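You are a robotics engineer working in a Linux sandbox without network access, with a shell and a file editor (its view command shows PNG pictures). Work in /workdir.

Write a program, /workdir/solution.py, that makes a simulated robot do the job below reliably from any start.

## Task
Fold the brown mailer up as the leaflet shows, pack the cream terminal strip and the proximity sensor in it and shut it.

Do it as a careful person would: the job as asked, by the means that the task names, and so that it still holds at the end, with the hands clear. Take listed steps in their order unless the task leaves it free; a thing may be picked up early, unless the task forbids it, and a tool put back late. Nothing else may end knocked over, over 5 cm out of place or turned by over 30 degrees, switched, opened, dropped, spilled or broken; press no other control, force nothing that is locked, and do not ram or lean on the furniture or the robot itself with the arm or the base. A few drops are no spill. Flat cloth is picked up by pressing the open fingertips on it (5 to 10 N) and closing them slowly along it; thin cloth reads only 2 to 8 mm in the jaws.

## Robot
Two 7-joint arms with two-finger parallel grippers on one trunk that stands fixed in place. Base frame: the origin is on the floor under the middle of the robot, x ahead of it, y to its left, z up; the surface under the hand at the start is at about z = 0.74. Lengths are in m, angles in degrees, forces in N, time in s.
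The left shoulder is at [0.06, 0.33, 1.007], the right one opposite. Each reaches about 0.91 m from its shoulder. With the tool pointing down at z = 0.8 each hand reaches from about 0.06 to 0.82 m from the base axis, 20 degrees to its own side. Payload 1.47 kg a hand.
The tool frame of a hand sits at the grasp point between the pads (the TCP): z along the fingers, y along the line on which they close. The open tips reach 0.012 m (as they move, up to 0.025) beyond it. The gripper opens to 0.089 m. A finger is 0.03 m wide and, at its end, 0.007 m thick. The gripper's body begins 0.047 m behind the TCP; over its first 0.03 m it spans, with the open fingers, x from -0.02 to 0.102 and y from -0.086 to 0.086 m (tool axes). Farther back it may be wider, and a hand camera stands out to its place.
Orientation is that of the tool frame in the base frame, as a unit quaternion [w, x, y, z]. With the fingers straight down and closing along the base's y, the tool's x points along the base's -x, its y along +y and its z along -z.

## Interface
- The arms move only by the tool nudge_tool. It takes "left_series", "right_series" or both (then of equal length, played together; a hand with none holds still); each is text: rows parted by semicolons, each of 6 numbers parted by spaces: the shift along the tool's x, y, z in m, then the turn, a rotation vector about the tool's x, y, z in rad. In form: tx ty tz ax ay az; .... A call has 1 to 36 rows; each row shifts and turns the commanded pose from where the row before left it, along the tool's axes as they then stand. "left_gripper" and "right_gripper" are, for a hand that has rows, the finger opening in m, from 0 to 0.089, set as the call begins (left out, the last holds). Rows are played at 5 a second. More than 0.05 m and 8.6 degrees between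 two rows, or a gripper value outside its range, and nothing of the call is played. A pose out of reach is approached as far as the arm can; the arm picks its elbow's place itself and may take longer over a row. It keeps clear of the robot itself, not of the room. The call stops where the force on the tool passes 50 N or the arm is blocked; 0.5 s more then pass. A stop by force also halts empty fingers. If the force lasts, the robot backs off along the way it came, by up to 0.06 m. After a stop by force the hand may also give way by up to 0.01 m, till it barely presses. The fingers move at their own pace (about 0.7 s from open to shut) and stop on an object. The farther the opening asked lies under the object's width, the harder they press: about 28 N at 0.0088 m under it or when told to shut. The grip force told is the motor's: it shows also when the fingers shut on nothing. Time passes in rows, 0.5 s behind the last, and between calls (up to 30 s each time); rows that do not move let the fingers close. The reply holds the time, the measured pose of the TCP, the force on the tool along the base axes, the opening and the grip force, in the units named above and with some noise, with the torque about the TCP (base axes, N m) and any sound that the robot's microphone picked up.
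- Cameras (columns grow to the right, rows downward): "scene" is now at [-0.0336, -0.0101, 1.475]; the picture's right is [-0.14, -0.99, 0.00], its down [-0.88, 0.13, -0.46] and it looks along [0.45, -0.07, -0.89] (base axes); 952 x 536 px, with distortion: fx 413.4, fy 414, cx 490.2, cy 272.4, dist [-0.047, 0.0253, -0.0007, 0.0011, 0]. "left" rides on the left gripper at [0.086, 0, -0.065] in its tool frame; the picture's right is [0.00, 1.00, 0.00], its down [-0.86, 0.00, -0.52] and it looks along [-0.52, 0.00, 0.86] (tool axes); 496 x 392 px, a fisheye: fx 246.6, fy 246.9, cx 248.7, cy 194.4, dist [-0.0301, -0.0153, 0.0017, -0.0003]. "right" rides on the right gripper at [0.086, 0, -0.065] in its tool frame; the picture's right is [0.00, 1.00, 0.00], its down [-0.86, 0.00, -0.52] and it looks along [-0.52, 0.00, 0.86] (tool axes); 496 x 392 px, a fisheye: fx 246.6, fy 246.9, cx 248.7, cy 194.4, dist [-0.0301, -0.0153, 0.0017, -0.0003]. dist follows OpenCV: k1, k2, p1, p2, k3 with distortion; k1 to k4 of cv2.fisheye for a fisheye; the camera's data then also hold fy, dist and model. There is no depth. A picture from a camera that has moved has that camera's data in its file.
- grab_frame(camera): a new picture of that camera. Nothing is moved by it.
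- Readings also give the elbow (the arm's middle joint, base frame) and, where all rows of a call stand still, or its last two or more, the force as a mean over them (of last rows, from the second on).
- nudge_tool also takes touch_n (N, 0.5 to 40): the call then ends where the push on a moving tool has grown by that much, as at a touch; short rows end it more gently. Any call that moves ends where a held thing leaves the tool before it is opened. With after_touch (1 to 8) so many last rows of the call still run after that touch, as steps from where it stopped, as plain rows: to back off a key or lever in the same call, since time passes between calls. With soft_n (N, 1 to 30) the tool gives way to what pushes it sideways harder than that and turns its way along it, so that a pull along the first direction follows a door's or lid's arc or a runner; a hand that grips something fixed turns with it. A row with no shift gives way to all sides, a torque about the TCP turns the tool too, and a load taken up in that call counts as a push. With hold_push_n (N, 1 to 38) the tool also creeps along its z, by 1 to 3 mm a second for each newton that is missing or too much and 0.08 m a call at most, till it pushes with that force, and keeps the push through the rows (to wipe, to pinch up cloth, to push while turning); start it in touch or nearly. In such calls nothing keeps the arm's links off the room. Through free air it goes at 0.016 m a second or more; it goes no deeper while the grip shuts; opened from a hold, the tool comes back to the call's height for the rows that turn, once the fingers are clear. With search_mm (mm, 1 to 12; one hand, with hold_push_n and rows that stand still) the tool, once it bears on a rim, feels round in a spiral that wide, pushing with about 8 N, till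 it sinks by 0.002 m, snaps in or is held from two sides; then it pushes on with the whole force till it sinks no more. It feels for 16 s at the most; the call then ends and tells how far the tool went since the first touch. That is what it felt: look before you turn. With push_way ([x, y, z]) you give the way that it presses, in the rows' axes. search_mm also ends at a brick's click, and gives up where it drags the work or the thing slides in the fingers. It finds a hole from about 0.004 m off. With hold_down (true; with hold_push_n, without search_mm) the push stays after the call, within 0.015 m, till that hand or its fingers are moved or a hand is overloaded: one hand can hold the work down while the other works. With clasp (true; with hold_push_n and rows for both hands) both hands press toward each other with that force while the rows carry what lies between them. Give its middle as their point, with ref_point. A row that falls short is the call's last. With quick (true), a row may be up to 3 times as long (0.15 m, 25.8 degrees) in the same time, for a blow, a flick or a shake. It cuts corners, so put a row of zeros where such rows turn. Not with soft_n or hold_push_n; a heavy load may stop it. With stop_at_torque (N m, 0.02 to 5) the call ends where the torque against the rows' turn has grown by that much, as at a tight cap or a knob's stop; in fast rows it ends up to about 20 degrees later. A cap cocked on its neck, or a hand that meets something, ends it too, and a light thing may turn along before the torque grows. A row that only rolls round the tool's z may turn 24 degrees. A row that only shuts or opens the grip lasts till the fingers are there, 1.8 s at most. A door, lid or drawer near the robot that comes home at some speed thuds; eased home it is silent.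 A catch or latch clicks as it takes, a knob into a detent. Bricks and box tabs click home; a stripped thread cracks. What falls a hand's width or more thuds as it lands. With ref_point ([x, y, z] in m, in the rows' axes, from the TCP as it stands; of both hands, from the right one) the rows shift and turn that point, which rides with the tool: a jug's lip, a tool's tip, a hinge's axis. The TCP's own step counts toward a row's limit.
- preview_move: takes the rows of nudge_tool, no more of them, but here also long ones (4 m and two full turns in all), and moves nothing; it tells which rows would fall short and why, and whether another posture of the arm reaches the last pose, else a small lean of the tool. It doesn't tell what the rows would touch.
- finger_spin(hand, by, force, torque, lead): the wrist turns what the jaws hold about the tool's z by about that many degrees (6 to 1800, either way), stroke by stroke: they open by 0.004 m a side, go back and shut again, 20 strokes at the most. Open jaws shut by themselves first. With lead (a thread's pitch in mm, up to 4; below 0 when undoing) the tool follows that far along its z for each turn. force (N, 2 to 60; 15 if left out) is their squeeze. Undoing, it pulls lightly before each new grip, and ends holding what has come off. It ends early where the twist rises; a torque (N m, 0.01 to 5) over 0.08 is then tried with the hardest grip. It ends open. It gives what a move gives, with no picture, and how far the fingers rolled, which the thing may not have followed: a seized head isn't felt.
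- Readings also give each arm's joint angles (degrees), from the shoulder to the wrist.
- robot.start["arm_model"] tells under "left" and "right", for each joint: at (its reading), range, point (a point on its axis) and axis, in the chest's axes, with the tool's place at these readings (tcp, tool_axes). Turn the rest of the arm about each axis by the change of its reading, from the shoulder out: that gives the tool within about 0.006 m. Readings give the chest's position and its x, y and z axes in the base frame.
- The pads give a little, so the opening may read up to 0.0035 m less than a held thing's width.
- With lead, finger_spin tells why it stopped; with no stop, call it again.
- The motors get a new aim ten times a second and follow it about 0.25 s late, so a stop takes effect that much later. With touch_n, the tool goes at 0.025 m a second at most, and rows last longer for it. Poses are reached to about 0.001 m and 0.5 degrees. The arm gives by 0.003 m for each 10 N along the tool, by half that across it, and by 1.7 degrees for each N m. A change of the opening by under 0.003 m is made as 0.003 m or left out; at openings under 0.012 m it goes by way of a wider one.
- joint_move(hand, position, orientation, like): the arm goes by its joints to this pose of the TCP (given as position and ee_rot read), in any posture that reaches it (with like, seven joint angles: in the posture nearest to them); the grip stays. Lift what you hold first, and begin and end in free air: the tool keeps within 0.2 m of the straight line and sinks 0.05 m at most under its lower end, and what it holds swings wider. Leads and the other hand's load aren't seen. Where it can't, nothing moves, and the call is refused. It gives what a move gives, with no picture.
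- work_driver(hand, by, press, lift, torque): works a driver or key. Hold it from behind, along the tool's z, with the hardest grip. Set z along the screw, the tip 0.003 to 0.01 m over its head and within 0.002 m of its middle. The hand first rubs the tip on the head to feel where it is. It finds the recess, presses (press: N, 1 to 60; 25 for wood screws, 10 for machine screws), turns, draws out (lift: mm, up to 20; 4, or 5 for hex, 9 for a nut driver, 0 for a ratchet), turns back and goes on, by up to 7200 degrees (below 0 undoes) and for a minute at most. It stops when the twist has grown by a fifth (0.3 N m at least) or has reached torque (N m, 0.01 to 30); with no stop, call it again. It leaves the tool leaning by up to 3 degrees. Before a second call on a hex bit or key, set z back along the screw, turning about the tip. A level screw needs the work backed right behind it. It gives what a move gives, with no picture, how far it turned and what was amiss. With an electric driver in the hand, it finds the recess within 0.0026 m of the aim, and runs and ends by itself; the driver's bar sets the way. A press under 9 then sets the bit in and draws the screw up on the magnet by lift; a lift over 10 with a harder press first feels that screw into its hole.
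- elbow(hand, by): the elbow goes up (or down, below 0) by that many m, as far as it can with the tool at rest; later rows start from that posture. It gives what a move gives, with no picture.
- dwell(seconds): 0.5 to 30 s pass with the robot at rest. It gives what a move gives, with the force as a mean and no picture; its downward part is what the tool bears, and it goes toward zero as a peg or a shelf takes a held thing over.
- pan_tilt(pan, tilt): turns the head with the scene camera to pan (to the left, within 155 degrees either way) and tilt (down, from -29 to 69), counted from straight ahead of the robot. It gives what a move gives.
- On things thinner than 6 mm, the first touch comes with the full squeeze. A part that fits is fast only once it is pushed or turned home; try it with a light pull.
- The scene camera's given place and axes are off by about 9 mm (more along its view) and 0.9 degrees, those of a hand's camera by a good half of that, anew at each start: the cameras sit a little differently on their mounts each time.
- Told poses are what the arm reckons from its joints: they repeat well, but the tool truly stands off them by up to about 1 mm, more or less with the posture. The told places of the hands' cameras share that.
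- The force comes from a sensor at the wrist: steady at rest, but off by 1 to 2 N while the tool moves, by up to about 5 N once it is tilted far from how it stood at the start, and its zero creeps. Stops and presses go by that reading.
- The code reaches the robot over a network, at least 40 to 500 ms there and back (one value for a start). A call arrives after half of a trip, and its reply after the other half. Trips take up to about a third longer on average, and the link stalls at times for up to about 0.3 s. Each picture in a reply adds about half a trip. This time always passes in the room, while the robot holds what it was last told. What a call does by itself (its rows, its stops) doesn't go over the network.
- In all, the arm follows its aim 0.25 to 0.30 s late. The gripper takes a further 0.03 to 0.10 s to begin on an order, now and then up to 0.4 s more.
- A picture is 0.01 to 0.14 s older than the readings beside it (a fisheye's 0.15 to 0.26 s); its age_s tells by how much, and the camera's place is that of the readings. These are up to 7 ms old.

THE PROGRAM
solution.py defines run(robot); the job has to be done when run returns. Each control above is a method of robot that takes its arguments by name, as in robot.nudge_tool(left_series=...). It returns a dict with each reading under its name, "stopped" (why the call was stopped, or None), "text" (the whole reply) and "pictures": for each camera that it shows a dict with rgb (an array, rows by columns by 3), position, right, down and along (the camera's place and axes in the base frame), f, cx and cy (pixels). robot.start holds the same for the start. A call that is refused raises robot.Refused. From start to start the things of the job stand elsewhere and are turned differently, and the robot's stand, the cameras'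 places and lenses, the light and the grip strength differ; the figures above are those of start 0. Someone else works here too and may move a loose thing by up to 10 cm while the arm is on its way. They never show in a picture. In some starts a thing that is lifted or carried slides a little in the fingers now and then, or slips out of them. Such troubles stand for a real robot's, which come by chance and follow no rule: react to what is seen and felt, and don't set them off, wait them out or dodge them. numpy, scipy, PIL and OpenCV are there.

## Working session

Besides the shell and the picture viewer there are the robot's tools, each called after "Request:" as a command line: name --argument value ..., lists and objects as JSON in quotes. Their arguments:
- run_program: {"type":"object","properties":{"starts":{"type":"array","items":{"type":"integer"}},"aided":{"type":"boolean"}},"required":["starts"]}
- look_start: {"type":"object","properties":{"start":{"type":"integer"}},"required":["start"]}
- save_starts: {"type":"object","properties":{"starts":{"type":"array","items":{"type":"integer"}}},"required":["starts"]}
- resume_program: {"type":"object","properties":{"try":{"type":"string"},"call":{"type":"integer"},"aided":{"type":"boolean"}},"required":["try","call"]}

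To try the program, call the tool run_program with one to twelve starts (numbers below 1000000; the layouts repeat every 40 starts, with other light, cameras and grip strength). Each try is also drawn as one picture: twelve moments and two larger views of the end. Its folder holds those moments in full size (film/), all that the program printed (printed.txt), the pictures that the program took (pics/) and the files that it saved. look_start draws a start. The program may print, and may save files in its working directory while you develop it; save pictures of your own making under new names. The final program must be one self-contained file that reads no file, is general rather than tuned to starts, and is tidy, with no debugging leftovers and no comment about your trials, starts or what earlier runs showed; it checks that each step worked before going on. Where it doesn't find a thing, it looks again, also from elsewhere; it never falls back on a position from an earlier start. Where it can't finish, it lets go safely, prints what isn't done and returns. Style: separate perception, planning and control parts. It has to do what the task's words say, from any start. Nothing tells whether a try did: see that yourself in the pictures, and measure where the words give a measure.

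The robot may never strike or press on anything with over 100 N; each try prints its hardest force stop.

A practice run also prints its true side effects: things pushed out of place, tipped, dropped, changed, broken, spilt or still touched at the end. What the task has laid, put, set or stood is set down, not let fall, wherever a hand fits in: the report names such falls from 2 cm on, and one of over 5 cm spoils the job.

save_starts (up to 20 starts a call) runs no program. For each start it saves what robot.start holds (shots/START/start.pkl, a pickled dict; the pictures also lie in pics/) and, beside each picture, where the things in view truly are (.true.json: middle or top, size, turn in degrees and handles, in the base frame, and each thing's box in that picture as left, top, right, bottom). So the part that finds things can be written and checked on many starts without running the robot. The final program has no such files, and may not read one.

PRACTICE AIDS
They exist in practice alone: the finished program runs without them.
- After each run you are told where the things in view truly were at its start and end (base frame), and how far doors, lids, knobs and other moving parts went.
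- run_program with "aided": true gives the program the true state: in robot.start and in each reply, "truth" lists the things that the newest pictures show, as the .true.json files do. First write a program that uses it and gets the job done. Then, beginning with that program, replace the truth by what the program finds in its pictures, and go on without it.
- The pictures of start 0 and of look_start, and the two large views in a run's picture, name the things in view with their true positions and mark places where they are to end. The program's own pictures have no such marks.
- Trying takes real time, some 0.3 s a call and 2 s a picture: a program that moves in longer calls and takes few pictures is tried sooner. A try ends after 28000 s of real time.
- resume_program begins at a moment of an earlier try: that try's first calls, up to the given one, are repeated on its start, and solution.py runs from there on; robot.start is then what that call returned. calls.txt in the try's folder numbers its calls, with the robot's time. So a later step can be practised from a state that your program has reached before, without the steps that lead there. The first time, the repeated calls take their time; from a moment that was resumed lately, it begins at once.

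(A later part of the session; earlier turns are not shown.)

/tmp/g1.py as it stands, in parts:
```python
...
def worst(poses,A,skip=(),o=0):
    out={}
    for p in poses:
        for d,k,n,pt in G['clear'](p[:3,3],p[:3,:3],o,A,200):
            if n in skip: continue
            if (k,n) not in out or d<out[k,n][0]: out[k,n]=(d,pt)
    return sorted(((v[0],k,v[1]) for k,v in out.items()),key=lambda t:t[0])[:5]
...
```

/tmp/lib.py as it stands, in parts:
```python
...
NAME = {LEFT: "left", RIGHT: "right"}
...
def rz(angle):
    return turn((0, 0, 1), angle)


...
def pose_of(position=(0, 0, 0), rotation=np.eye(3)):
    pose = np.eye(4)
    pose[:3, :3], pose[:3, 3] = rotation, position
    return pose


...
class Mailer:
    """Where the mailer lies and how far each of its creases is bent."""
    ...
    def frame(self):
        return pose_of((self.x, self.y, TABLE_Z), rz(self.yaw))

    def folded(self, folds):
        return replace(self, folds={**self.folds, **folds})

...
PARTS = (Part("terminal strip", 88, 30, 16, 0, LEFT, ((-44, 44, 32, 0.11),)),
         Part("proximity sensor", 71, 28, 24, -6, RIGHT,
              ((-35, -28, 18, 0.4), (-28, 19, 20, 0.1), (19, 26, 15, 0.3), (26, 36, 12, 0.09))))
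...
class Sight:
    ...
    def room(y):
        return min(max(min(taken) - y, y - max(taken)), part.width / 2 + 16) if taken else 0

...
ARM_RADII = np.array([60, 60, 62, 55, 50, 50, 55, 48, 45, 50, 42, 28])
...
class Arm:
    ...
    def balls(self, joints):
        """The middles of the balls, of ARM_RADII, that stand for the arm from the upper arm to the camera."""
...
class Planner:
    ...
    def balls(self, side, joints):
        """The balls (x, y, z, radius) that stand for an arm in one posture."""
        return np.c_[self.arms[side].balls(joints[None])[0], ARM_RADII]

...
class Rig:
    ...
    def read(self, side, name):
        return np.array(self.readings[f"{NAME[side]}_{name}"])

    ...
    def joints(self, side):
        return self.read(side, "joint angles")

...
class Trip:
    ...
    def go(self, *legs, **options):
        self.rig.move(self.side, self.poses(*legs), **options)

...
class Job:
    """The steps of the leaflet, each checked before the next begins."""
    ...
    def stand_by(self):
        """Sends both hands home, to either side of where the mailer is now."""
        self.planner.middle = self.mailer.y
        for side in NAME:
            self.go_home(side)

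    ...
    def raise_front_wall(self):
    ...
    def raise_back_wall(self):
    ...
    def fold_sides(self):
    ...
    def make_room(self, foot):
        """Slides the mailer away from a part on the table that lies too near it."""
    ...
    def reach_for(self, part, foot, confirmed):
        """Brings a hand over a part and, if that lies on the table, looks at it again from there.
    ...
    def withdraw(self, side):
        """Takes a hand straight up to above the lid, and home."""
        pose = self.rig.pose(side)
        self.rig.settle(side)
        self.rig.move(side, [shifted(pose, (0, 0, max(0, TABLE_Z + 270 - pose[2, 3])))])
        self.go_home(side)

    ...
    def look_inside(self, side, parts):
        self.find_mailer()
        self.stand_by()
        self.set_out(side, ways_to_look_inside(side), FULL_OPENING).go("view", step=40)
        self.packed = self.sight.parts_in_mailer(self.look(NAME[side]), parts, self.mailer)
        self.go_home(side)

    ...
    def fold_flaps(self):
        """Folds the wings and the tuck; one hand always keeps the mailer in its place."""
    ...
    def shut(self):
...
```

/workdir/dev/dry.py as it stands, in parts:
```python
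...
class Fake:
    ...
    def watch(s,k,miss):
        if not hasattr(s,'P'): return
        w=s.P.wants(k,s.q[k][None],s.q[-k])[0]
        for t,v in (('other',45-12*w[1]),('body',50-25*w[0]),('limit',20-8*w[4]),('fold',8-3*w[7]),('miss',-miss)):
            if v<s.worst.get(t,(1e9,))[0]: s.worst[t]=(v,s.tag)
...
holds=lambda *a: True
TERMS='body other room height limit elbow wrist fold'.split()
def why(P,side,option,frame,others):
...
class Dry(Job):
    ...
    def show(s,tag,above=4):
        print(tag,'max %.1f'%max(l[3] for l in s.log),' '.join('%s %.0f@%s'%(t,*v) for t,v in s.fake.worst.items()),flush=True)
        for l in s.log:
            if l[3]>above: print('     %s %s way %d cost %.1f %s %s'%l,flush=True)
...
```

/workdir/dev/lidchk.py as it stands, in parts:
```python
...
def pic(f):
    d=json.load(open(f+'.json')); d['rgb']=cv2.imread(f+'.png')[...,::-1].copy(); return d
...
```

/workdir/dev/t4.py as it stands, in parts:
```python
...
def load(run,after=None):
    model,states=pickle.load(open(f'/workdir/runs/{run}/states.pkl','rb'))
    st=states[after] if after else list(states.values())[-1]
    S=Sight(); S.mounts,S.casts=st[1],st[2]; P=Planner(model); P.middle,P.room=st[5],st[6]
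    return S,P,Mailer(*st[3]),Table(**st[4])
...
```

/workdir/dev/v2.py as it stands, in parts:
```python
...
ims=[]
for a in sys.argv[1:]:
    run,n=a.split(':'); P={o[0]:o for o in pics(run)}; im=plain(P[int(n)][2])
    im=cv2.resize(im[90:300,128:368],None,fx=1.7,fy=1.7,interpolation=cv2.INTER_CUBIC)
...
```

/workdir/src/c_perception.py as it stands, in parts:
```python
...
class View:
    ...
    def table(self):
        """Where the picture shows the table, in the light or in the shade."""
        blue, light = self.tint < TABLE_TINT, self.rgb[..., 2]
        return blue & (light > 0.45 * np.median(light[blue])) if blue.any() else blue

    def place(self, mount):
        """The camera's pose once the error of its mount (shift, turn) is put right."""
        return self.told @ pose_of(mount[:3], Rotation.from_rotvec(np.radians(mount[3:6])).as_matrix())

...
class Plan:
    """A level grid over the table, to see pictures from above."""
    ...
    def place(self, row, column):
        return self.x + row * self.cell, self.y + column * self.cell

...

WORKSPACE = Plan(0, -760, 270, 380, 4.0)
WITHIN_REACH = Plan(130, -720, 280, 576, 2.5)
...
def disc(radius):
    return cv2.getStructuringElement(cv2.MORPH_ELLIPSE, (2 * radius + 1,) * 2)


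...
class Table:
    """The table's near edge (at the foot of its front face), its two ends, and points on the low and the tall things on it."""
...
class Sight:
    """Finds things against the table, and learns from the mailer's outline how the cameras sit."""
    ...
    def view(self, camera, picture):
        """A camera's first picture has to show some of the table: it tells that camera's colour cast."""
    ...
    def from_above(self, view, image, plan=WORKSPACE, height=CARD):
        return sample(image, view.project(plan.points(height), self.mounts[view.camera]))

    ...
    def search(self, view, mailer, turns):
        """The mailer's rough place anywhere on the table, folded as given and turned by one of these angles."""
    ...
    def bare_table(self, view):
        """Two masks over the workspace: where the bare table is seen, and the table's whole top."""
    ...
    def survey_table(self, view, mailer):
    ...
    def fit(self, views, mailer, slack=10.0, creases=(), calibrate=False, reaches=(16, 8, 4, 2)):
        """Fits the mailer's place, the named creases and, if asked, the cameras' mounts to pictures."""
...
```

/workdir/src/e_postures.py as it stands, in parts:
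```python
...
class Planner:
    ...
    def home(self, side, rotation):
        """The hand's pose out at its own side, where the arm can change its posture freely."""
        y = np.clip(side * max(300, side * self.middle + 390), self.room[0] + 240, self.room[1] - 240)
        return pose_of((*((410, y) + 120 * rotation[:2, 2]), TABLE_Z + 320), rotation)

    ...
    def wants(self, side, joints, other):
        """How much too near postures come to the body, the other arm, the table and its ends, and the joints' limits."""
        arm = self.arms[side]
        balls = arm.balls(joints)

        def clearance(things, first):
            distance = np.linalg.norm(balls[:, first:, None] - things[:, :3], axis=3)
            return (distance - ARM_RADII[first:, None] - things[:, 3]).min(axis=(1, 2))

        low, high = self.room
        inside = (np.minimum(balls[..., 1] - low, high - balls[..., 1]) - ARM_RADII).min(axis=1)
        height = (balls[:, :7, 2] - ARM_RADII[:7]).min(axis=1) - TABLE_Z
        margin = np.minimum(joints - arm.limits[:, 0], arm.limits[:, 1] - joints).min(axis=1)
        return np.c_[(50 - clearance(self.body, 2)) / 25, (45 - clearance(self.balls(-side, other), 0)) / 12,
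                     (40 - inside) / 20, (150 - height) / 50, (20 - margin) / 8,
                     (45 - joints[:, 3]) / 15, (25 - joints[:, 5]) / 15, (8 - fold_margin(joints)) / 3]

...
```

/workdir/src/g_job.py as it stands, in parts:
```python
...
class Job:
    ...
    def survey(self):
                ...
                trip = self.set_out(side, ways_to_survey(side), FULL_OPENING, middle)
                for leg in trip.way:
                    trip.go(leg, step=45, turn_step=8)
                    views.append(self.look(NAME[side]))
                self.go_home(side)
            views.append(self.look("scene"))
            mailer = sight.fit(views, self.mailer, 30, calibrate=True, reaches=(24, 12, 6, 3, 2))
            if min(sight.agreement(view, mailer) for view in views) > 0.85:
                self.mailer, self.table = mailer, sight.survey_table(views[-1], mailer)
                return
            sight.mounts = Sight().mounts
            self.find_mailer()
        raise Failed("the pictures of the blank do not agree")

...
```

```bash
cd /workdir; cat > dev/wall.py <<'E'
"""wall.py VARIANT SHRINK layouts...: dry run of the whole job, tracking the clearance to the table's ends."""
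exec(open('/workdir/dev/dry.py').read())
import os
holds_doubled_card=lambda *a: True
Job.measure_lid=lambda s: 90
ST={}
for f in sorted(glob.glob('/workdir/runs/*_start*/states.pkl')):
    try: m,st=pickle.load(open(f,'rb'))
    except Exception: continue
    if 'survey' in st: ST[int(f.split('_start')[1].split('/')[0])%40]=st['survey']
_w=Fake.watch
def watch(s,k,miss):
    _w(s,k,miss)
    if not hasattr(s,'P'): return
    b=s.arms[k].balls(s.q[k][None])[0]; lo,hi=s.P.room; v=(np.minimum(b[:,1]-lo,hi-b[:,1])-ARM_RADII)
    if v.min()<s.worst.get('wall',(1e9,))[0]: s.worst['wall']=(v.min(),s.tag+NAME[k][0]+str(v.argmin()))
Fake.watch=watch
def foot_of(j,part):
    t=[t for k,t in j.T.items() if k.endswith(part.name)]
    if not t: return pose_of((500,part.side*330,740),rz(30))
    return pose_of((1000*t[0]['centre'][0],1000*t[0]['centre'][1],740),rz(t[0]['yaw']+180*np.random.randint(2)))
def pack(j):
    for part in PARTS:
        foot=foot_of(j,part)
        j.make_room(foot)
        for _ in range(2):
            j.sight.part_on_table=lambda *a: foot
            j.sight.overhang=lambda *a: None
            j.sight.parts_in_mailer=lambda *a: {}
            trip=j.reach_for(part,foot,True)
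            rig,side=j.rig,trip.side
            trip.go('take','lift','bring')
            if 'carry' in trip.way: trip.go('carry','lower','leave')
            else: trip.go('put aside'); foot=j.mailer.frame@pose_of((3,side*195,0),rz(0))
            j.withdraw(side); j.look_inside(side,PARTS)
            if 'carry' in trip.way: break
def one(n,room=None,shrink=0):
    np.random.seed(n)
    j=Dry(n); _,_,_,m,t,mid,r=ST[n]
    j.table=Table(**t); j.planner.room=room or (r[0]+shrink,r[1]-shrink)
    j.stand_by(); j.fake.worst={}
    j.rig.opening=lambda side: 7.0
    j.raise_front_wall(); j.mailer=j.mailer.folded({'lid':0})
    j.raise_back_wall(); j.fold_sides(); pack(j); j.fold_flaps(); j.shut()
    j.show((n,np.round((j.mailer.x,j.mailer.y,j.mailer.yaw)).tolist(),[int(v) for v in j.planner.room]),float(os.environ.get('ABOVE',8)))
if __name__=='__main__':
    shrink=float(sys.argv[1])
    for n in sys.argv[2:]:
        t=time.time(); one(int(n),shrink=shrink)
E
time python3 dev/wall.py 0 16 23 11 34
```

```text
(16, [518.0, 15.0, 6.0], [-644, 756]) max 4.9 other 33@lower_lid body 17@lower_lid limit 13@lower_lid fold 10@fold_ears miss -0@raise_front_wall wall 16@reach_forr1
(23, [446, 105, 9], [-652, 756]) max 11.6 other 33@lower_lid body 39@raise_front_wall limit 10@lower_lid fold 3@lower_lid miss -0@raise_front_wall wall 38@roll_inl3
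     fold_sides l way 0 cost 11.6 [-12. -18. -17. 121.  16.  78.  69.] 
     roll_in r way 1 cost 11.3 [ 25. -31. -28. 143.  50.  59. -25.] wrist 2@roll
(11, [422, 60, 9], [-732, 680]) max 18.5 other 33@lower_lid body -16@lower_lid limit 8@roll_in fold -1@roll_in miss -0@roll_in wall 38@roll_inr3
     pinch_front r way 0 cost 18.5 [ 38. -30. -34. 127.   3.  79.  87.] 
     roll_in l way 1 cost 17.9 [-54. -23.  19. 137.  66.  82. -39.] limit 2@raise fold 11@over wrist 2@roll
     hold_wall_top l way 0 cost 10.8 [-45. -16.  12. 125.  44.  93. -31.] 
     lower_lid r way 0 cost 10.4 [-56. -31.  43. 120.  16.  93.  62.] body 5@leave wrist 1@lower
(34, [434, 30, 9], [-728, 684]) max 15.6 other 33@lower_lid body 15@lower_lid limit 10@roll_in fold 6@roll_in miss -0@lower_lid wall -13@roll_inl3
     pinch_front r way 0 cost 15.6 [ 19. -26. -24. 125.  10.  81.  76.] 
     roll_in l way 1 cost 15.1 [ 63. -85. -66. 143. -37.  50.  39.] room 6@approach limit 2@approach height 2@under
     hold_wall_top r way 0 cost 8.3 [ -6. -18. -11. 127.  37.  92. -30.] 
real	3m32.249s
user	3m31.823s
sys	0m0.400s
```

```bash
cd /workdir; python3 - <<'E'
from PIL import Image
import glob
ims=[Image.open(glob.glob(f'shots/{n}/pics/*scene.png')[0]).resize((714,402)) for n in (11,34,16,23,1,27)]
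W=Image.new('RGB',(1428,1206))
for i,m in enumerate(ims): W.paste(m,((i%2)*714,(i//2)*402))
W.save('/tmp/v.png')
E
```

```text
(no output)
```

View /tmp/v.png

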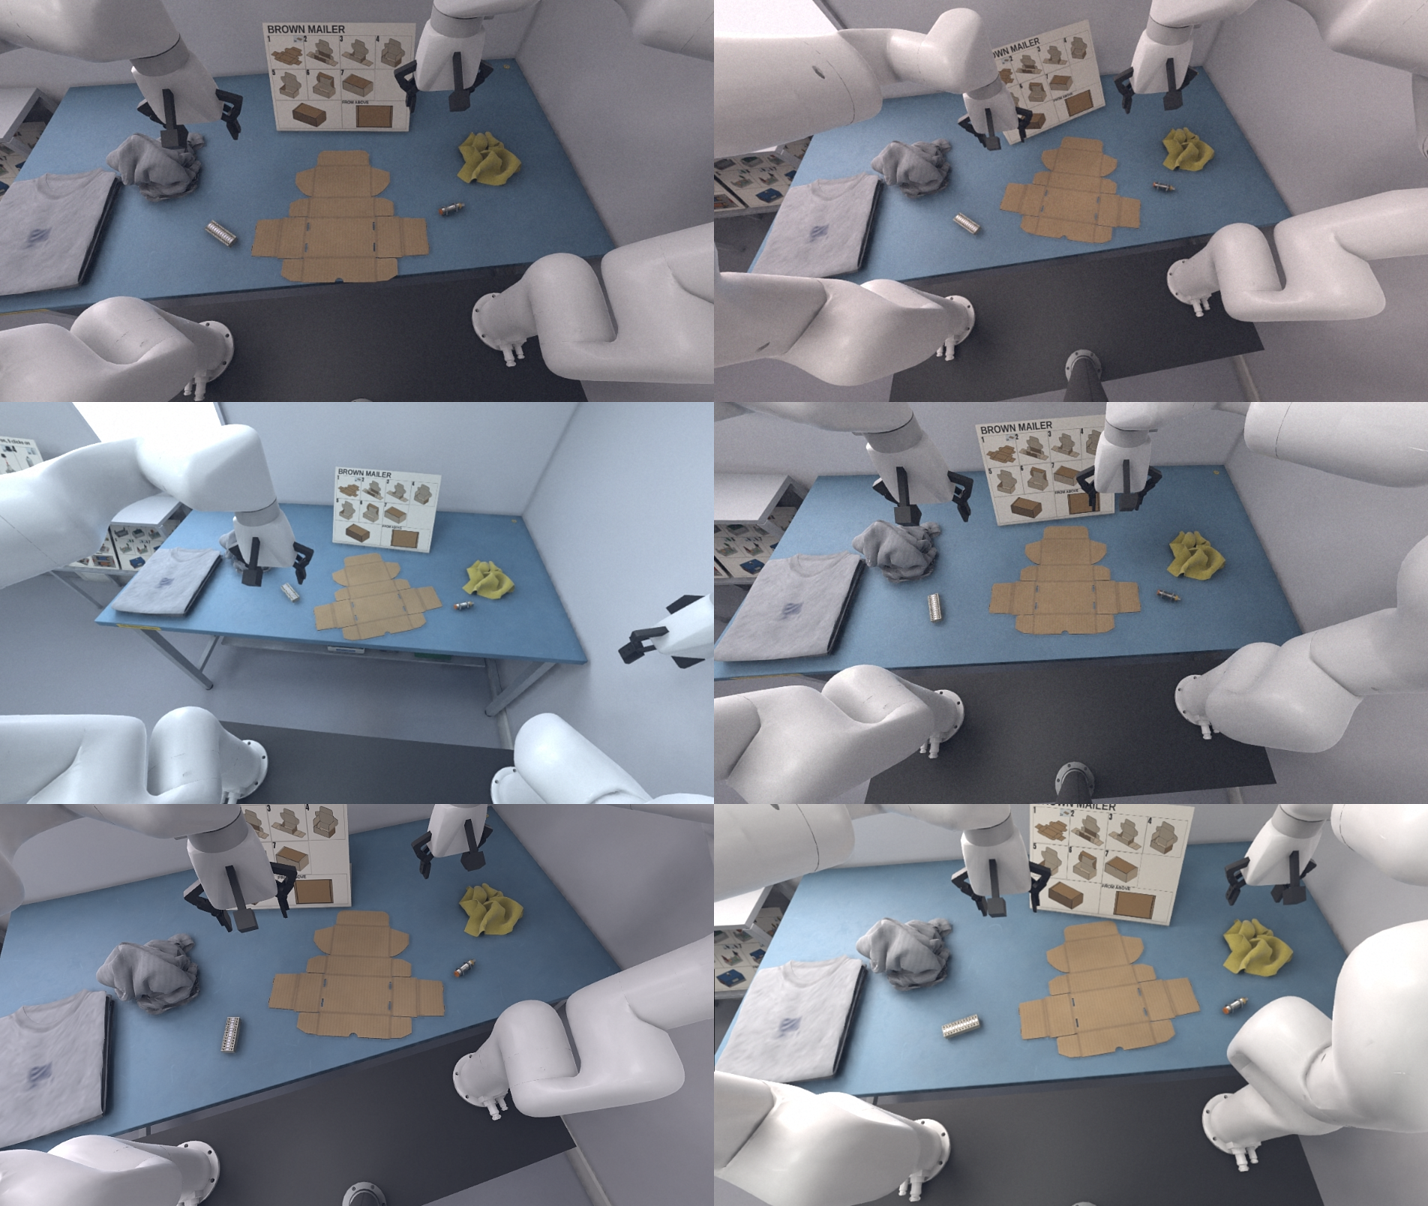

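```bash
cd /workdir; cat dev/lidchk.py | head -30; cat > dev/edge.py <<'E'
import sys,os
exec(open('/workdir/dev/lidchk.py').read().split("if __name__")[0])
from PIL import Image
out=[]
for d in sys.argv[1:]:
    d='runs/'+d
    fs=sorted(f[:-4] for f in glob.glob(d+'/pics/*.png'))[3:]
    s=Sight(); V=lambda f: s.view(f.split('_')[-1],pic(f))
    v=V(fs[0]); m=s.fit([v],s.search(v,Mailer(450,0,0),range(-75,76,3)),30)
    ends0=s.survey_table(v,m).ends
    m=s.fit([V(f) for f in fs[1:9]],m,30,calibrate=True,reaches=(24,12,6,3,2))
    v=V(fs[8]); bare,top=s.bare_table(v)
    r,c=np.nonzero(top); rows=np.unique(r)
    line=[(WORKSPACE.place(i,c[r==i].min())) for i in rows]
    print(d[5:],ends0,s.survey_table(v,m).ends,' '.join('%d:%d'%line[int(k*(len(line)-1))] for k in (.05,.1,.25,.5,.75,.9,.95)))
    img=s.from_above(v,v.rgb,height=0).clip(0,255).astype(np.uint8)
    img[top>cv2.erode(top,disc(1))]=(255,0,0)
    out.append(img[::-1,::-1])
while len(out)%3: out.append(out[0]*0)
Image.fromarray(np.vstack([np.hstack(out[i:i+3]) for i in range(0,len(out),3)])).save('/tmp/v.png')
E
python3 dev/edge.py $(cd runs; ls -d 078_*)
```

```text
import pickle,sys,numpy as np,json,cv2,glob,time
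exec(''.join(open(f).read() for f in sorted(glob.glob('/workdir/src/[a-z]_*.py'))))
def pic(f):
    d=json.load(open(f+'.json')); d['rgb']=cv2.imread(f+'.png')[...,::-1].copy(); return d
if __name__=='__main__':
    model,st=pickle.load(open('runs/080_start303/states.pkl','rb'))
    n,mounts,casts,m,*_=st['fold_flaps']
    s=Sight(); s.mounts,s.casts=mounts,casts
    d='runs/078_start303/pics/'
    V={k:s.view(k.split('_')[1],pic(d+k)) for k in ('434_scene','441_scene','443_left','445_right')}
    base=Mailer(*m); print(base)
    for folds in ({"lid": 86, "tuck": 92, "left wing": 95, "right wing": 95},{"lid": 35, "tuck": 72},{"lid": 60, "tuck": 80},{"lid": 10, "tuck": 72}):
        before=base.folded(folds); v=V['434_scene']
        a=s.fit([v],before,creases=('lid',))
        rough=s.search(v,s.search(v,before,range(-48,49,6)),range(-6,7,3)); b=s.fit([v],rough,creases=('lid',))
        for g in (a,b):
            h=s.fit(list(V.values())[1:],g,creases=('lid',))
            print(folds['lid'],'scene %.0f %.0f %.1f lid %.0f ag %.2f'%(g.x,g.y,g.yaw,g.folds['lid'],s.agreement(v,g)),'| all %.0f %.0f %.1f lid %.0f'%(h.x,h.y,h.yaw,h.folds['lid']),['%.2f'%s.agreement(w,h) for w in list(V.values())[1:]])
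078_start264 (np.float64(-760.0), np.float64(756.0)) (np.float64(-760.0), np.float64(672.0)) 316:-760 356:-760 476:-760 676:-760 876:-760 996:-760 1036:-760
078_start267 (np.float64(-760.0), np.float64(756.0)) (np.float64(-760.0), np.float64(556.0)) 224:-760 264:-760 384:-760 588:-760 788:-760 908:-760 948:-748
078_start269 (np.float64(-748.0), np.float64(756.0)) (np.float64(-740.0), np.float64(700.0)) 452:-740 484:-740 584:-740 748:-740 912:-740 1008:-740 1040:-740
078_start275 (np.float64(-732.0), np.float64(748.0)) (np.float64(-740.0), np.float64(636.0)) 220:-736 260:-736 380:-736 584:-740 784:-740 904:-676 944:-652
078_start276 (np.float64(-760.0), np.float64(756.0)) (np.float64(-760.0), np.float64(612.0)) 268:-760 308:-760 428:-760 632:-760 832:-760 952:-752 992:-732
078_start278 (np.float64(-720.0), np.float64(756.0)) (np.float64(-736.0), np.float64(732.0)) 312:-736 352:-736 472:-736 672:-736 872:-736 992:-736 1032:-728
078_start285 (np.float64(-760.0), np.float64(756.0)) (np.float64(-760.0), np.float64(508.0)) 228:-760 268:-760 388:-760 588:-760 788:-760 908:-760 948:-760
078_start286 (np.float64(-760.0), np.float64(744.0)) (np.float64(-760.0), np.float64(560.0)) 220:-760 260:-760 380:-760 584:-760 784:-760 904:-732 944:-712
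078_start291 (np.float64(-732.0), np.float64(676.0)) (np.float64(-688.0), np.float64(696.0)) 224:-688 264:-688 384:-688 584:-688 784:-684 904:-656 944:-640
078_start296 (np.float64(-644.0), np.float64(756.0)) (np.float64(-636.0), np.float64(756.0)) 456:-632 488:-632 584:-636 748:-636 912:-636 1008:-636 1040:-636
078_start300 (np.float64(-760.0), np.float64(756.0)) (np.float64(-760.0), np.float64(488.0)) 224:-760 264:-760 384:-760 584:-760 784:-760 904:-760 944:-760
078_start303 (np.float64(-652.0), np.float64(756.0)) (np.float64(-684.0), np.float64(708.0)) 224:-684 264:-684 384:-684 584:-684 784:-684 904:-616 944:-592
```

View /tmp/v.png

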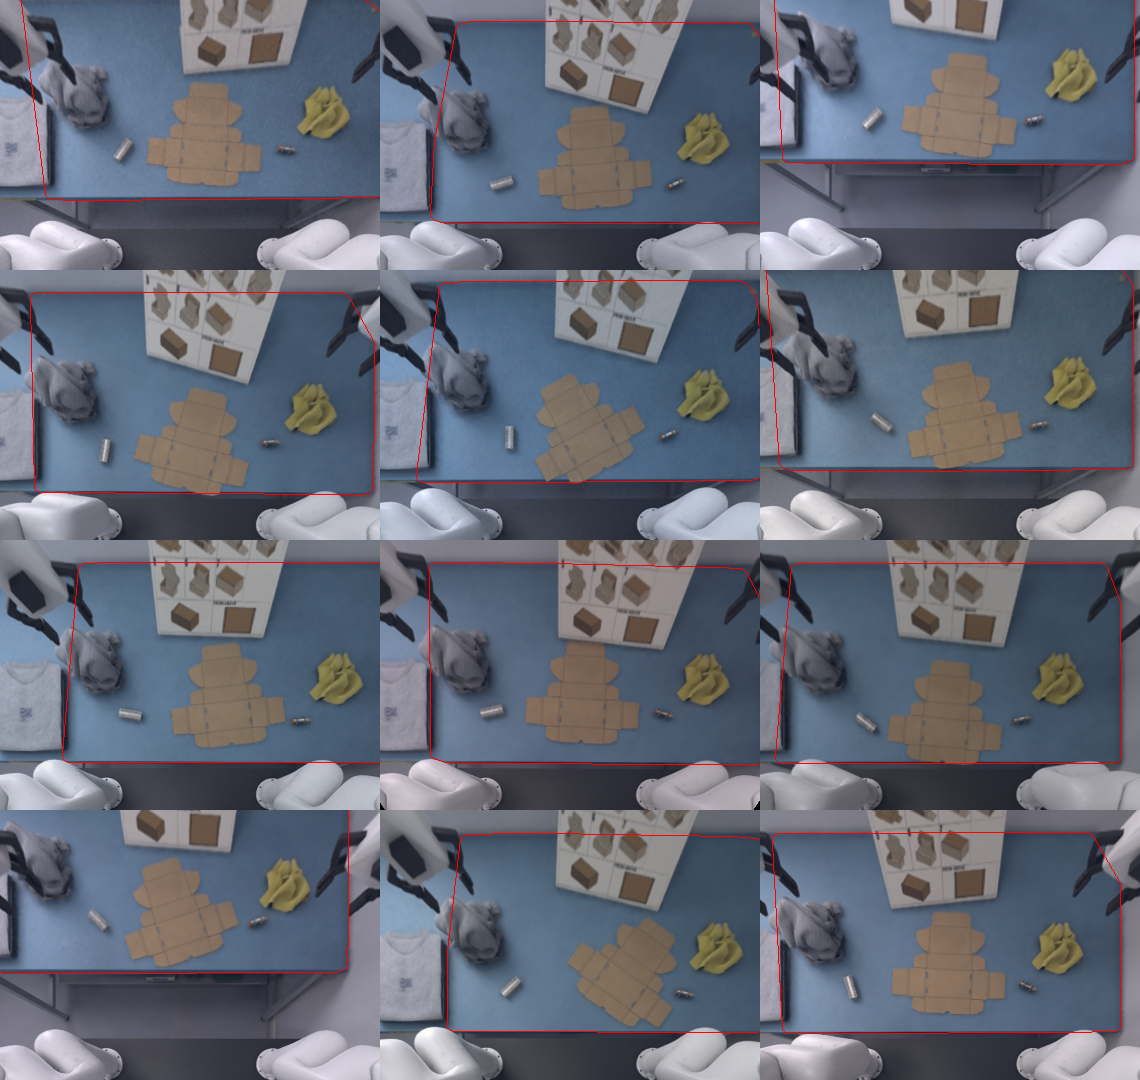

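```bash
cd /workdir; cp -r src /tmp/src_v4; python3 - <<'E'
import re
def sub(f,a,b):
    s=open(f).read(); assert s.count(a)==1,(f,a,s.count(a)); open(f,'w').write(s.replace(a,b))
sub('src/c_perception.py','WORKSPACE = Plan(0, -760, 270, 380, 4.0)','WORKSPACE = Plan(0, -840, 270, 400, 4.0)')
sub('src/e_postures.py','''        y = np.clip(side * max(300, side * self.middle + 390), self.room[0] + 240, self.room[1] - 240)
''','''        y = np.clip(side * np.clip(side * self.middle + 390, 300, 520), self.room[0] + 240, self.room[1] - 240)
''')
sub('src/e_postures.py','''        """How much too near postures come to the body, the other arm, the table and its ends, and the joints' limits."""
''','''        """How much too near postures come to the body, the other arm, the table and its ends, and the joints' limits.

        The room's wall stands at the table's right end.
        """
''')
sub('src/e_postures.py','''        low, high = self.room
        inside = (np.minimum(balls[..., 1] - low, high - balls[..., 1]) - ARM_RADII).min(axis=1)
''','''        from_wall = (balls[..., 1] - self.room[0] - ARM_RADII).min(axis=1)
        from_end = (self.room[1] - balls[..., 1] - ARM_RADII).min(axis=1)
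''')
sub('src/e_postures.py','''                     (40 - inside) / 20, (150 - height) / 50, (20 - margin) / 8,
''','''                     (75 - from_wall) / 10, (40 - from_end) / 20, (150 - height) / 50, (20 - margin) / 8,
''')
sub('src/g_job.py','''                self.mailer, self.table = mailer, sight.survey_table(views[-1], mailer)
                return
''','''                self.planner.room = sight.survey_table(first_view, blank).ends
                self.mailer, self.table = mailer, sight.survey_table(views[-1], mailer)
                return
''')
sub('dev/dry.py',"TERMS='body other room height","TERMS='body other wall room height")
sub('dev/dry.py',"('limit',20-8*w[4]),('fold',8-3*w[7])","('limit',20-8*w[5]),('fold',8-3*w[8])")
sub('dev/wall.py',"v=(np.minimum(b[:,1]-lo,hi-b[:,1])-ARM_RADII)","v=b[:,1]-lo-ARM_RADII")
E
sed -n '/def survey(self)/,/def lift_front_edge/p' src/g_job.py
cat > dev/edge2.py <<'E'
import sys,os
exec(open('/workdir/dev/lidchk.py').read().split("if __name__")[0])
from multiprocessing import Pool
def one(d):
    cv2.setNumThreads(1)
    fs=sorted(f[:-4] for f in glob.glob(d+'/pics/*.png'))[3:]
    s=Sight(); V=lambda f: s.view(f.split('_')[-1],pic(f))
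    v0=V(fs[0]); m0=s.fit([v0],s.search(v0,Mailer(450,0,0),range(-75,76,3)),30)
    e0=s.survey_table(v0,m0).ends
    m=s.fit([V(f) for f in fs[1:9]],m0,30,calibrate=True,reaches=(24,12,6,3,2))
    return '%s first %d %d | recal %d %d | last %d %d'%(d[5:],*e0,*s.survey_table(v0,m).ends,*s.survey_table(V(fs[8]),m).ends)
if __name__=='__main__':
    with Pool(2) as p:
        for r in p.imap(one,sorted(sum((glob.glob(f'runs/{r}_start*') for r in sys.argv[1:]),[]))): print(r,flush=True)
E
python3 dev/edge2.py 078 075
```

```text
    def survey(self):
        """Finds the blank and, from several sides, how the cameras sit."""
        rig, sight = self.rig, self.sight
        for side in NAME:
            pose = rig.pose(side)
            rig.move(side, [shifted(pose, (0, 0, max(0, TABLE_Z + 300 - pose[2, 3])))], FULL_OPENING)
            self.go_home(side)
        for pan, tilt in ((0, 58), (-25, 55), (25, 55), (0, 40)):
            rig.call("pan_tilt", pan=pan, tilt=tilt)
            view = self.look("scene")
            self.mailer = sight.fit([view], sight.search(view, Mailer(450, 0, 0), range(-75, 76, 3)), 30)
            if sight.agreement(view, self.mailer) > 0.6:
                break
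        else:
            raise Failed("the blank is not found")
        self.planner.room = sight.survey_table(view, self.mailer).ends
        self.stand_by()

        for _ in range(TRIES):
            views, middle = [self.look("scene")], pose_of((min(self.mailer.x + 20, 520), self.mailer.y, TABLE_Z))
            for side in NAME:
                trip = self.set_out(side, ways_to_survey(side), FULL_OPENING, middle)
                for leg in trip.way:
                    trip.go(leg, step=45, turn_step=8)
                    views.append(self.look(NAME[side]))
                self.go_home(side)
            views.append(self.look("scene"))
            mailer = sight.fit(views, self.mailer, 30, calibrate=True, reaches=(24, 12, 6, 3, 2))
            if min(sight.agreement(view, mailer) for view in views) > 0.85:
                self.planner.room = sight.survey_table(first_view, blank).ends
                self.mailer, self.table = mailer, sight.survey_table(views[-1], mailer)
                return
            sight.mounts = Sight().mounts
            self.find_mailer()
        raise Failed("the pictures of the blank do not agree")

    def lift_front_edge(self, trip):
075_start241 first -828 756 | recal -832 756 | last -836 508
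075_start242 first -804 740 | recal -792 732 | last -792 560
075_start244 first -760 668 | recal -736 756 | last -736 668
075_start247 first -840 756 | recal -840 756 | last -840 556
075_start248 first -800 688 | recal -784 708 | last -784 548
075_start249 first -840 756 | recal -840 756 | last -840 756
075_start250 first -772 756 | recal -784 756 | last -784 680
075_start252 first -840 756 | recal -836 756 | last -836 588
075_start253 first -748 756 | recal -732 756 | last -836 500
075_start255 first -700 696 | recal -684 724 | last -684 712
075_start257 first -840 756 | recal -840 756 | last -840 756
075_start261 first -840 744 | recal -836 756 | last -836 552
078_start264 first -796 756 | recal -788 756 | last -788 672
078_start267 first -796 756 | recal -784 728 | last -784 556
078_start269 first -748 756 | recal -740 756 | last -740 700
078_start275 first -732 748 | recal -740 736 | last -740 636
078_start276 first -764 756 | recal -788 756 | last -788 612
078_start278 first -720 756 | recal -736 756 | last -736 732
078_start285 first -812 756 | recal -836 756 | last -840 508
078_start286 first -776 744 | recal -784 708 | last -784 560
078_start291 first -732 680 | recal -688 700 | last -688 696
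078_start296 first -644 756 | recal -636 756 | last -636 756
078_start300 first -840 756 | recal -836 756 | last -836 488
078_start303 first -652 756 | recal -684 748 | last -684 708
```

```bash
cd /workdir; python3 - <<'E'
def sub(f,a,b):
    s=open(f).read(); assert s.count(a)==1,(f,a,s.count(a)); open(f,'w').write(s.replace(a,b))
sub('src/g_job.py','''                self.planner.room = sight.survey_table(first_view, blank).ends
                self.mailer, self.table = mailer, sight.survey_table(views[-1], mailer)
''','''                self.mailer, self.table = mailer, sight.survey_table(views[-1], mailer)
                self.planner.room = (self.table.ends[0], self.planner.room[1])
''')
sub('dev/wall.py','''j.planner.room=room or (r[0]+shrink,r[1]-shrink)''','''j.planner.room=(shrink or r[0],r[1])''')
sub('dev/wall.py','''    shrink=float(sys.argv[1])
    for n in sys.argv[2:]:
        t=time.time(); one(int(n),shrink=shrink)''','''    for a in sys.argv[1:]:
        n,w=a.split(':'); one(int(n),shrink=-float(w))''')
E
export OMP_NUM_THREADS=1 OPENBLAS_NUM_THREADS=1 ABOVE=6
(python3 dev/wall.py 16:636 11:688 15:684 29:740 35:740 > /tmp/w1.txt 2>&1 &  python3 dev/wall.py 23:684 4:736 38:736 1:700 31:712 > /tmp/w2.txt 2>&1; wait); cat /tmp/w1.txt /tmp/w2.txt
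```

```text
(16, [518.0, 15.0, 6.0], [-636, 756]) max 4.9 other 33@lower_lid body 26@roll_in limit 6@lower_lid fold 10@fold_ears miss -0@raise_front_wall wall 88@fold_wingr6
(11, [422, 60, 9], [-688, 680]) max 18.4 other 33@lower_lid body -15@lower_lid limit 8@roll_in fold -1@roll_in miss -0@roll_in wall 128@fold_sidesr1
     pinch_front r way 0 cost 18.4 [ 38. -30. -34. 127.   3.  79.  87.] 
     roll_in l way 1 cost 17.9 [-54. -23.  19. 137.  66.  82. -39.] limit 2@raise fold 11@over wrist 2@roll
     hold_wall_top l way 0 cost 10.9 [-45. -16.  12. 125.  44.  93. -31.] 
     lower_lid r way 0 cost 10.4 [-56. -31.  43. 120.  16.  93.  62.] body 5@leave wrist 1@lower
(15, [422, 60, 6], [-684, 720]) max 11.0 other 33@lower_lid body 52@roll_in limit 7@lower_lid fold 3@roll_in miss -0@raise_front_wall wall 102@reach_forr1
     hold_wall_top r way 0 cost 11.0 [ -7. -20.  -6. 130.  40.  88. -26.] 
     lower_lid l way 0 cost 10.6 [-35. -17.  15. 117.   2.  89.  74.] wrist 2@lower limit 2@lower
(29, [518.0, 0.0, 6.0], [-740, 756]) max 4.1 other 33@lower_lid body 20@lower_lid limit 17@reach_for fold 9@fold_ears miss -0@lower_lid wall 79@reach_forr3
(35, [422, 75, 9], [-740, 756]) max 10.6 other 33@lower_lid body -0@lower_lid limit 11@roll_in fold 0@lower_lid miss -0@roll_in wall 68@reach_forr1
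     hold_wall_top r way 0 cost 10.6 [ -6. -20.  -5. 129.  40.  89. -27.] 
     lower_lid l way 0 cost 10.2 [-77. -24.  45. 116.  13.  91.  63.] body 6@lower fold 5@leave
(23, [446, 105, 9], [-684, 756]) max 11.6 other 33@lower_lid body 39@raise_front_wall limit 10@lower_lid fold 3@lower_lid miss -0@raise_front_wall wall 139@reach_forr1
     fold_sides l way 0 cost 11.6 [-12. -18. -17. 121.  16.  78.  69.] 
     roll_in r way 1 cost 11.3 [ 25. -31. -28. 143.  50.  59. -25.] wrist 2@roll
     hold_wall_top r way 0 cost 6.8 [ 10. -21. -16. 130.  38.  84. -22.] 
     lower_lid l way 0 cost 6.4 [-58. -16.  29. 114.   4.  89.  68.] wrist 2@lower fold 3@leave
(4, [518.0, 0.0, 6.0], [-736, 756]) max 4.1 other 33@lower_lid body 20@lower_lid limit 19@roll_in fold 9@fold_ears miss -0@lower_lid wall 99@reach_forr3
(38, [458, -15, 6], [-736, 756]) max 5.5 other 33@lower_lid body 36@lower_lid limit 18@lower_lid fold 5@lower_lid miss -0@pinch_front wall 67@reach_forr3
(1, [434, -60, 6], [-700, 756]) max 17.5 other 33@lower_lid body -21@reach_for limit 8@reach_for fold 4@roll_in miss -0@reach_for wall 68@fold_wingr6
     fold_sides r way 0 cost 17.5 [ 10. -22. -29. 123.  10.  81.  66.] 
     reach_for r way 0 cost 8.3 [-87. -31.  50. 117.  28.  96.  24.] body 5@lower limit 2@leave
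     hold_wall_top l way 0 cost 7.4 [ -5. -24.  -7. 134.  43.  79. -17.] 
     lower_lid r way 0 cost 6.9 [-35. -18.  15. 118.  -0.  88.  63.] wrist 5@lower fold 1@leave limit 1@leave
(31, [518.0, 0.0, 6.0], [-712, 756]) max 4.1 other 33@lower_lid body 21@roll_in limit 19@roll_in fold 9@fold_ears miss -0@raise_front_wall wall 58@reach_forr3
```

```bash
cd /workdir; sed -i 's|(75 - from_wall) / 10|(62 - from_wall) / 8|' src/e_postures.py; cat > dev/wall2.py <<'E'
exec(open('/workdir/dev/wall.py').read().split("if __name__")[0])
rng=np.random.default_rng(int(sys.argv[1]))
BOX={'front':89,'back':90,'lid':0,**{f'{n} {k}':v for n in('left','right') for k,v in(('outer',90),('top',85),('inner',94),('front ear',90),('back ear',90))}}
for i in range(int(sys.argv[2])):
    wall=rng.uniform(-760,-625); x=rng.uniform(420,520); y=wall+rng.uniform(640,790)
    j=Dry(6,(x,y,rng.choice([6,9]))); j.mailer=j.mailer.folded(BOX); j.planner.room=(wall,756); j.stand_by(); j.fake.worst={}
    j.T={'proximity sensor':{'centre':((x+rng.uniform(-60,140))/1000,(wall+rng.uniform(290,450))/1000),'yaw':rng.uniform(-180,180)}}
    j.rig.opening=lambda side: 7.0
    keep=PARTS; PARTS=PARTS[1:]; pack(j); PARTS=keep
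    j.show((round(wall),round(x),round(y),np.round(1000*np.array(j.T['proximity sensor']['centre'])).tolist(),round(j.T['proximity sensor']['yaw'])),7)
E
export OMP_NUM_THREADS=1 OPENBLAS_NUM_THREADS=1 ABOVE=6
(python3 dev/wall2.py 1 30 > /tmp/w1.txt 2>&1 &  python3 dev/wall2.py 2 30 > /tmp/w2.txt 2>&1; wait); cat /tmp/w1.txt /tmp/w2.txt | sed 's/@[a-z_]*//g' | cut -c1-170
```

```text
(-691, 515, -29, [517.0, -333.0], 118) max 3.1 other 242 body 52 limit 4 fold 35 miss -0 wall 543
(-705, 475, -61, [566.0, -329.0], -61) max 4.9 other 244 body 31 limit 7 fold 44 miss -0 wall 13911
(-654, 450, 54, [471.0, -331.0], -86) max 1.0 other 242 body 159 limit 0 fold 39 miss -0 wall 1711
(-659, 448, 54, [584.0, -215.0], 81) max 3.3 other 241 body 159 limit 0 fold 35 miss -0 wall 1491
(-687, 448, -23, [491.0, -378.0], 44) max 8.4 other 241 body 2 limit 0 fold 16 miss -0 wall 15911
     reach_for r way 1 cost 8.4 [-83. -43.  46. 125.  42.  89.  89.] body 2 limit 5
(-655, 481, 122, [429.0, -281.0], -15) max 5.0 other 245 body 108 limit 0 fold 21 miss -0 wall 1671
(-752, 484, 16, [476.0, -327.0], 3) max 1.3 other 245 body 159 limit 0 fold 37 miss -0 wall 801
(-691, 495, -29, [599.0, -292.0], 103) max 3.5 other 248 body 19 limit 4 fold 28 miss -0 wall 15711
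(-734, 500, -65, [611.0, -306.0], 136) max 1.3 other 248 body 159 limit 8 fold 47 miss -0 wall 553
(-696, 447, -55, [517.0, -291.0], 121) max 8.3 other 241 body -15 limit 7 fold 16 miss -0 wall 13611
     reach_for r way 1 cost 8.3 [-87. -32.  50. 117.  27.  97.  16.] body 4 limit 2
(-722, 442, 14, [574.0, -408.0], -6) max 1.4 other 242 body 159 limit 0 fold 39 miss -0 wall 641
(-639, 462, 89, [407.0, -241.0], 151) max 3.8 other 243 body 117 limit 0 fold 22 miss -0 wall 1221
(-648, 509, 91, [602.0, -325.0], 119) max 3.6 other 250 body 159 limit 0 fold 48 miss -0 wall 1321
(-752, 503, -87, [518.0, -411.0], 69) max 1.7 other 249 body 159 limit 10 fold 48 miss -0 wall 513
(-736, 460, -95, [484.0, -429.0], 48) max 2.8 other 248 body 24 limit 11 fold 19 miss -0 wall 13611
(-709, 493, 29, [519.0, -280.0], 48) max 1.6 other 247 body 152 limit 0 fold 34 miss -0 wall 741
(-651, 454, 71, [593.0, -322.0], -88) max 4.5 other 242 body 159 limit 0 fold 40 miss -0 wall 1291
(-750, 446, 4, [525.0, -440.0], -45) max 0.6 other 241 body 159 limit 0 fold 39 miss -0 wall 633
(-703, 486, 5, [594.0, -297.0], -49) max 2.6 other 246 body 159 limit 0 fold 44 miss -0 wall 563
(-699, 457, -43, [437.0, -364.0], -67) max 5.8 other 242 body 17 limit 5 fold 19 miss -0 wall 15211
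(-718, 478, 68, [576.0, -306.0], 35) max 1.1 other 245 body 61 limit 0 fold 38 miss -0 wall 591
(-636, 489, 79, [444.0, -268.0], -103) max 5.0 other 247 body 159 limit 0 fold 39 miss -0 wall 1391
(-742, 471, 16, [564.0, -368.0], -126) max 1.4 other 244 body 159 limit 0 fold 47 miss -0 wall 631
(-630, 460, 55, [570.0, -320.0], 84) max 3.5 other 242 body 159 limit 0 fold 38 miss -0 wall 1091
(-735, 459, -60, [477.0, -289.0], 45) max 3.1 other 242 body 159 limit 7 fold 39 miss -0 wall 533
(-666, 472, 20, [491.0, -226.0], -108) max 8.7 other 244 body -4 limit 0 fold 24 miss -0 wall 18111
     reach_for r way 0 cost 8.7 [-76. -43.  46. 124.  40.  93.  68.] body 3 limit 3
(-627, 496, 67, [512.0, -276.0], 1) max 7.2 other 245 body 12 limit 0 fold 20 miss -0 wall 18911
     reach_for r way 0 cost 7.2 [-95. -78.  46. 127.  61. 108. 127.] body 3 limit 4
(-758, 469, 28, [466.0, -348.0], -21) max 1.1 other 244 body 159 limit 0 fold 36 miss -0 wall 732
(-732, 511, -89, [650.0, -400.0], 126) max 2.3 other 251 body 46 limit 11 fold 50 miss -0 wall 13811
(-678, 501, 56, [513.0, -267.0], -170) max 4.0 other 249 body 159 limit 0 fold 45 miss -0 wall 1731
(-725, 450, 37, [510.0, -318.0], -112) max 2.6 other 241 body 159 limit 0 fold 41 miss -0 wall 501
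(-753, 447, -14, [500.0, -439.0], -24) max 0.6 other 241 body 159 limit 2 fold 38 miss -0 wall 713
(-670, 462, 65, [539.0, -317.0], -113) max 4.8 other 243 body 159 limit 0 fold 41 miss -0 wall 1481
(-713, 471, 60, [566.0, -372.0], 153) max 3.3 other 244 body 159 limit 0 fold 48 miss -0 wall 541
(-696, 489, -40, [470.0, -265.0], 65) max 5.0 other 246 body 14 limit 5 fold 19 miss -0 wall 15111
(-645, 484, 56, [528.0, -260.0], 130) max 6.8 other 245 body 159 limit 0 fold 42 miss -0 wall 1682
(-701, 509, 31, [549.0, -300.0], -58) max 6.2 other 250 body 24 limit 0 fold 31 miss -0 wall 22711
(-689, 442, -34, [389.0, -287.0], -16) max 5.4 other 242 body 19 limit 2 fold 14 miss -0 wall 15011
(-639, 504, 59, [562.0, -226.0], -33) max 6.0 other 246 body 17 limit 0 fold 34 miss -0 wall 19311
(-734, 437, -66, [498.0, -425.0], -173) max 4.4 other 241 body 159 limit 8 fold 37 miss -0 wall 493
(-648, 430, 60, [494.0, -277.0], 157) max 8.8 other 241 body 159 limit 0 fold 34 miss -0 wall 1131
     reach_for r way 0 cost 8.8 [  39.  -36.  -30.  132.  -20.   69. -171.] limit 3 wrist 1 aside
(-659, 477, 74, [519.0, -214.0], -98) max 3.4 other 244 body 159 limit 0 fold 42 miss -0 wall 1511
(-667, 476, -21, [601.0, -251.0], -175) max 5.2 other 245 body 15 limit 3 fold 24 miss -0 wall 14111
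(-720, 421, 44, [383.0, -421.0], 173) max 4.4 other 240 body 116 limit 0 fold 22 miss -0 wall 491
(-700, 452, -52, [465.0, -326.0], -178) max 5.2 other 242 body 13 limit 6 fold 12 miss -0 wall 14211
(-740, 441, -34, [441.0, -352.0], -77) max 1.5 other 241 body 159 limit 4 fold 35 miss -0 wall 653
(-637, 516, 12, [569.0, -224.0], -157) max 3.3 other 247 body 27 limit 0 fold 34 miss -0 wall 14411
(-735, 466, 5, [586.0, -306.0], 106) max 1.5 other 243 body 159 limit 0 fold 43 miss -0 wall 553
(-753, 518, -21, [509.0, -364.0], -41) max 0.6 other 253 body 159 limit 3 fold 44 miss -0 wall 643
(-700, 500, 64, [550.0, -283.0], -34) max 4.6 other 249 body 159 limit 0 fold 46 miss -0 wall 2021
(-628, 481, 157, [597.0, -249.0], 77) max 2.0 other 215 body 159 limit 0 fold 48 miss -0 wall 841
(-734, 475, -51, [436.0, -443.0], 146) max 1.8 other 244 body 159 limit 6 fold 33 miss -0 wall 513
(-669, 441, 9, [544.0, -361.0], 168) max 1.0 other 241 body 159 limit 0 fold 46 miss -0 wall 813
(-633, 444, 104, [456.0, -231.0], -149) max 1.5 other 241 body 159 limit 0 fold 39 miss -0 wall 1041
(-697, 479, 37, [597.0, -368.0], -125) max 5.6 other 245 body 159 limit 0 fold 40 miss -0 wall 1922
(-707, 477, 77, [559.0, -299.0], 170) max 7.2 other 245 body 159 limit 0 fold 51 miss -0 wall 421
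     reach_for r way 1 cost 7.2 [  81.  -58.  -48.  129.  -49.   90. -126.] limit 3
(-724, 446, -20, [516.0, -282.0], -125) max 1.0 other 241 body 159 limit 3 fold 35 miss -0 wall 593
(-690, 488, 24, [611.0, -282.0], 138) max 4.9 other 246 body 159 limit 0 fold 45 miss -0 wall 531
(-745, 440, -95, [572.0, -453.0], 104) max 3.3 other 246 body 15 limit 11 fold 36 miss -0 wall 14511
(-662, 511, 19, [594.0, -334.0], -153) max 4.2 other 248 body 21 limit 0 fold 33 miss -0 wall 17611
```

```bash
cd /workdir; grep -o "limit 0@[a-z_]*" /tmp/w1.txt /tmp/w2.txt | sort | uniq -c; python3 - <<'E'
exec(open('/workdir/dev/dry.py').read())
j=Dry(6,(450,54,6)); print(j.rig.joints(1),j.rig.joints(-1),j.planner.arms[1].limits.T)
E
```

```text
     20 /tmp/w1.txt:limit 0@reach_for
     19 /tmp/w2.txt:limit 0@reach_for
[  36.1  -31.3  -41.6  122.1  -20.4   82.7 -175. ] [  70.5  -46.7  -48.3  123.6  -32.9   91.3 -147.9] [[-175. -116. -175.   -3. -175.  -95. -175.]
 [ 175.  118.  175.  181.  175.  178.  175.]]
```

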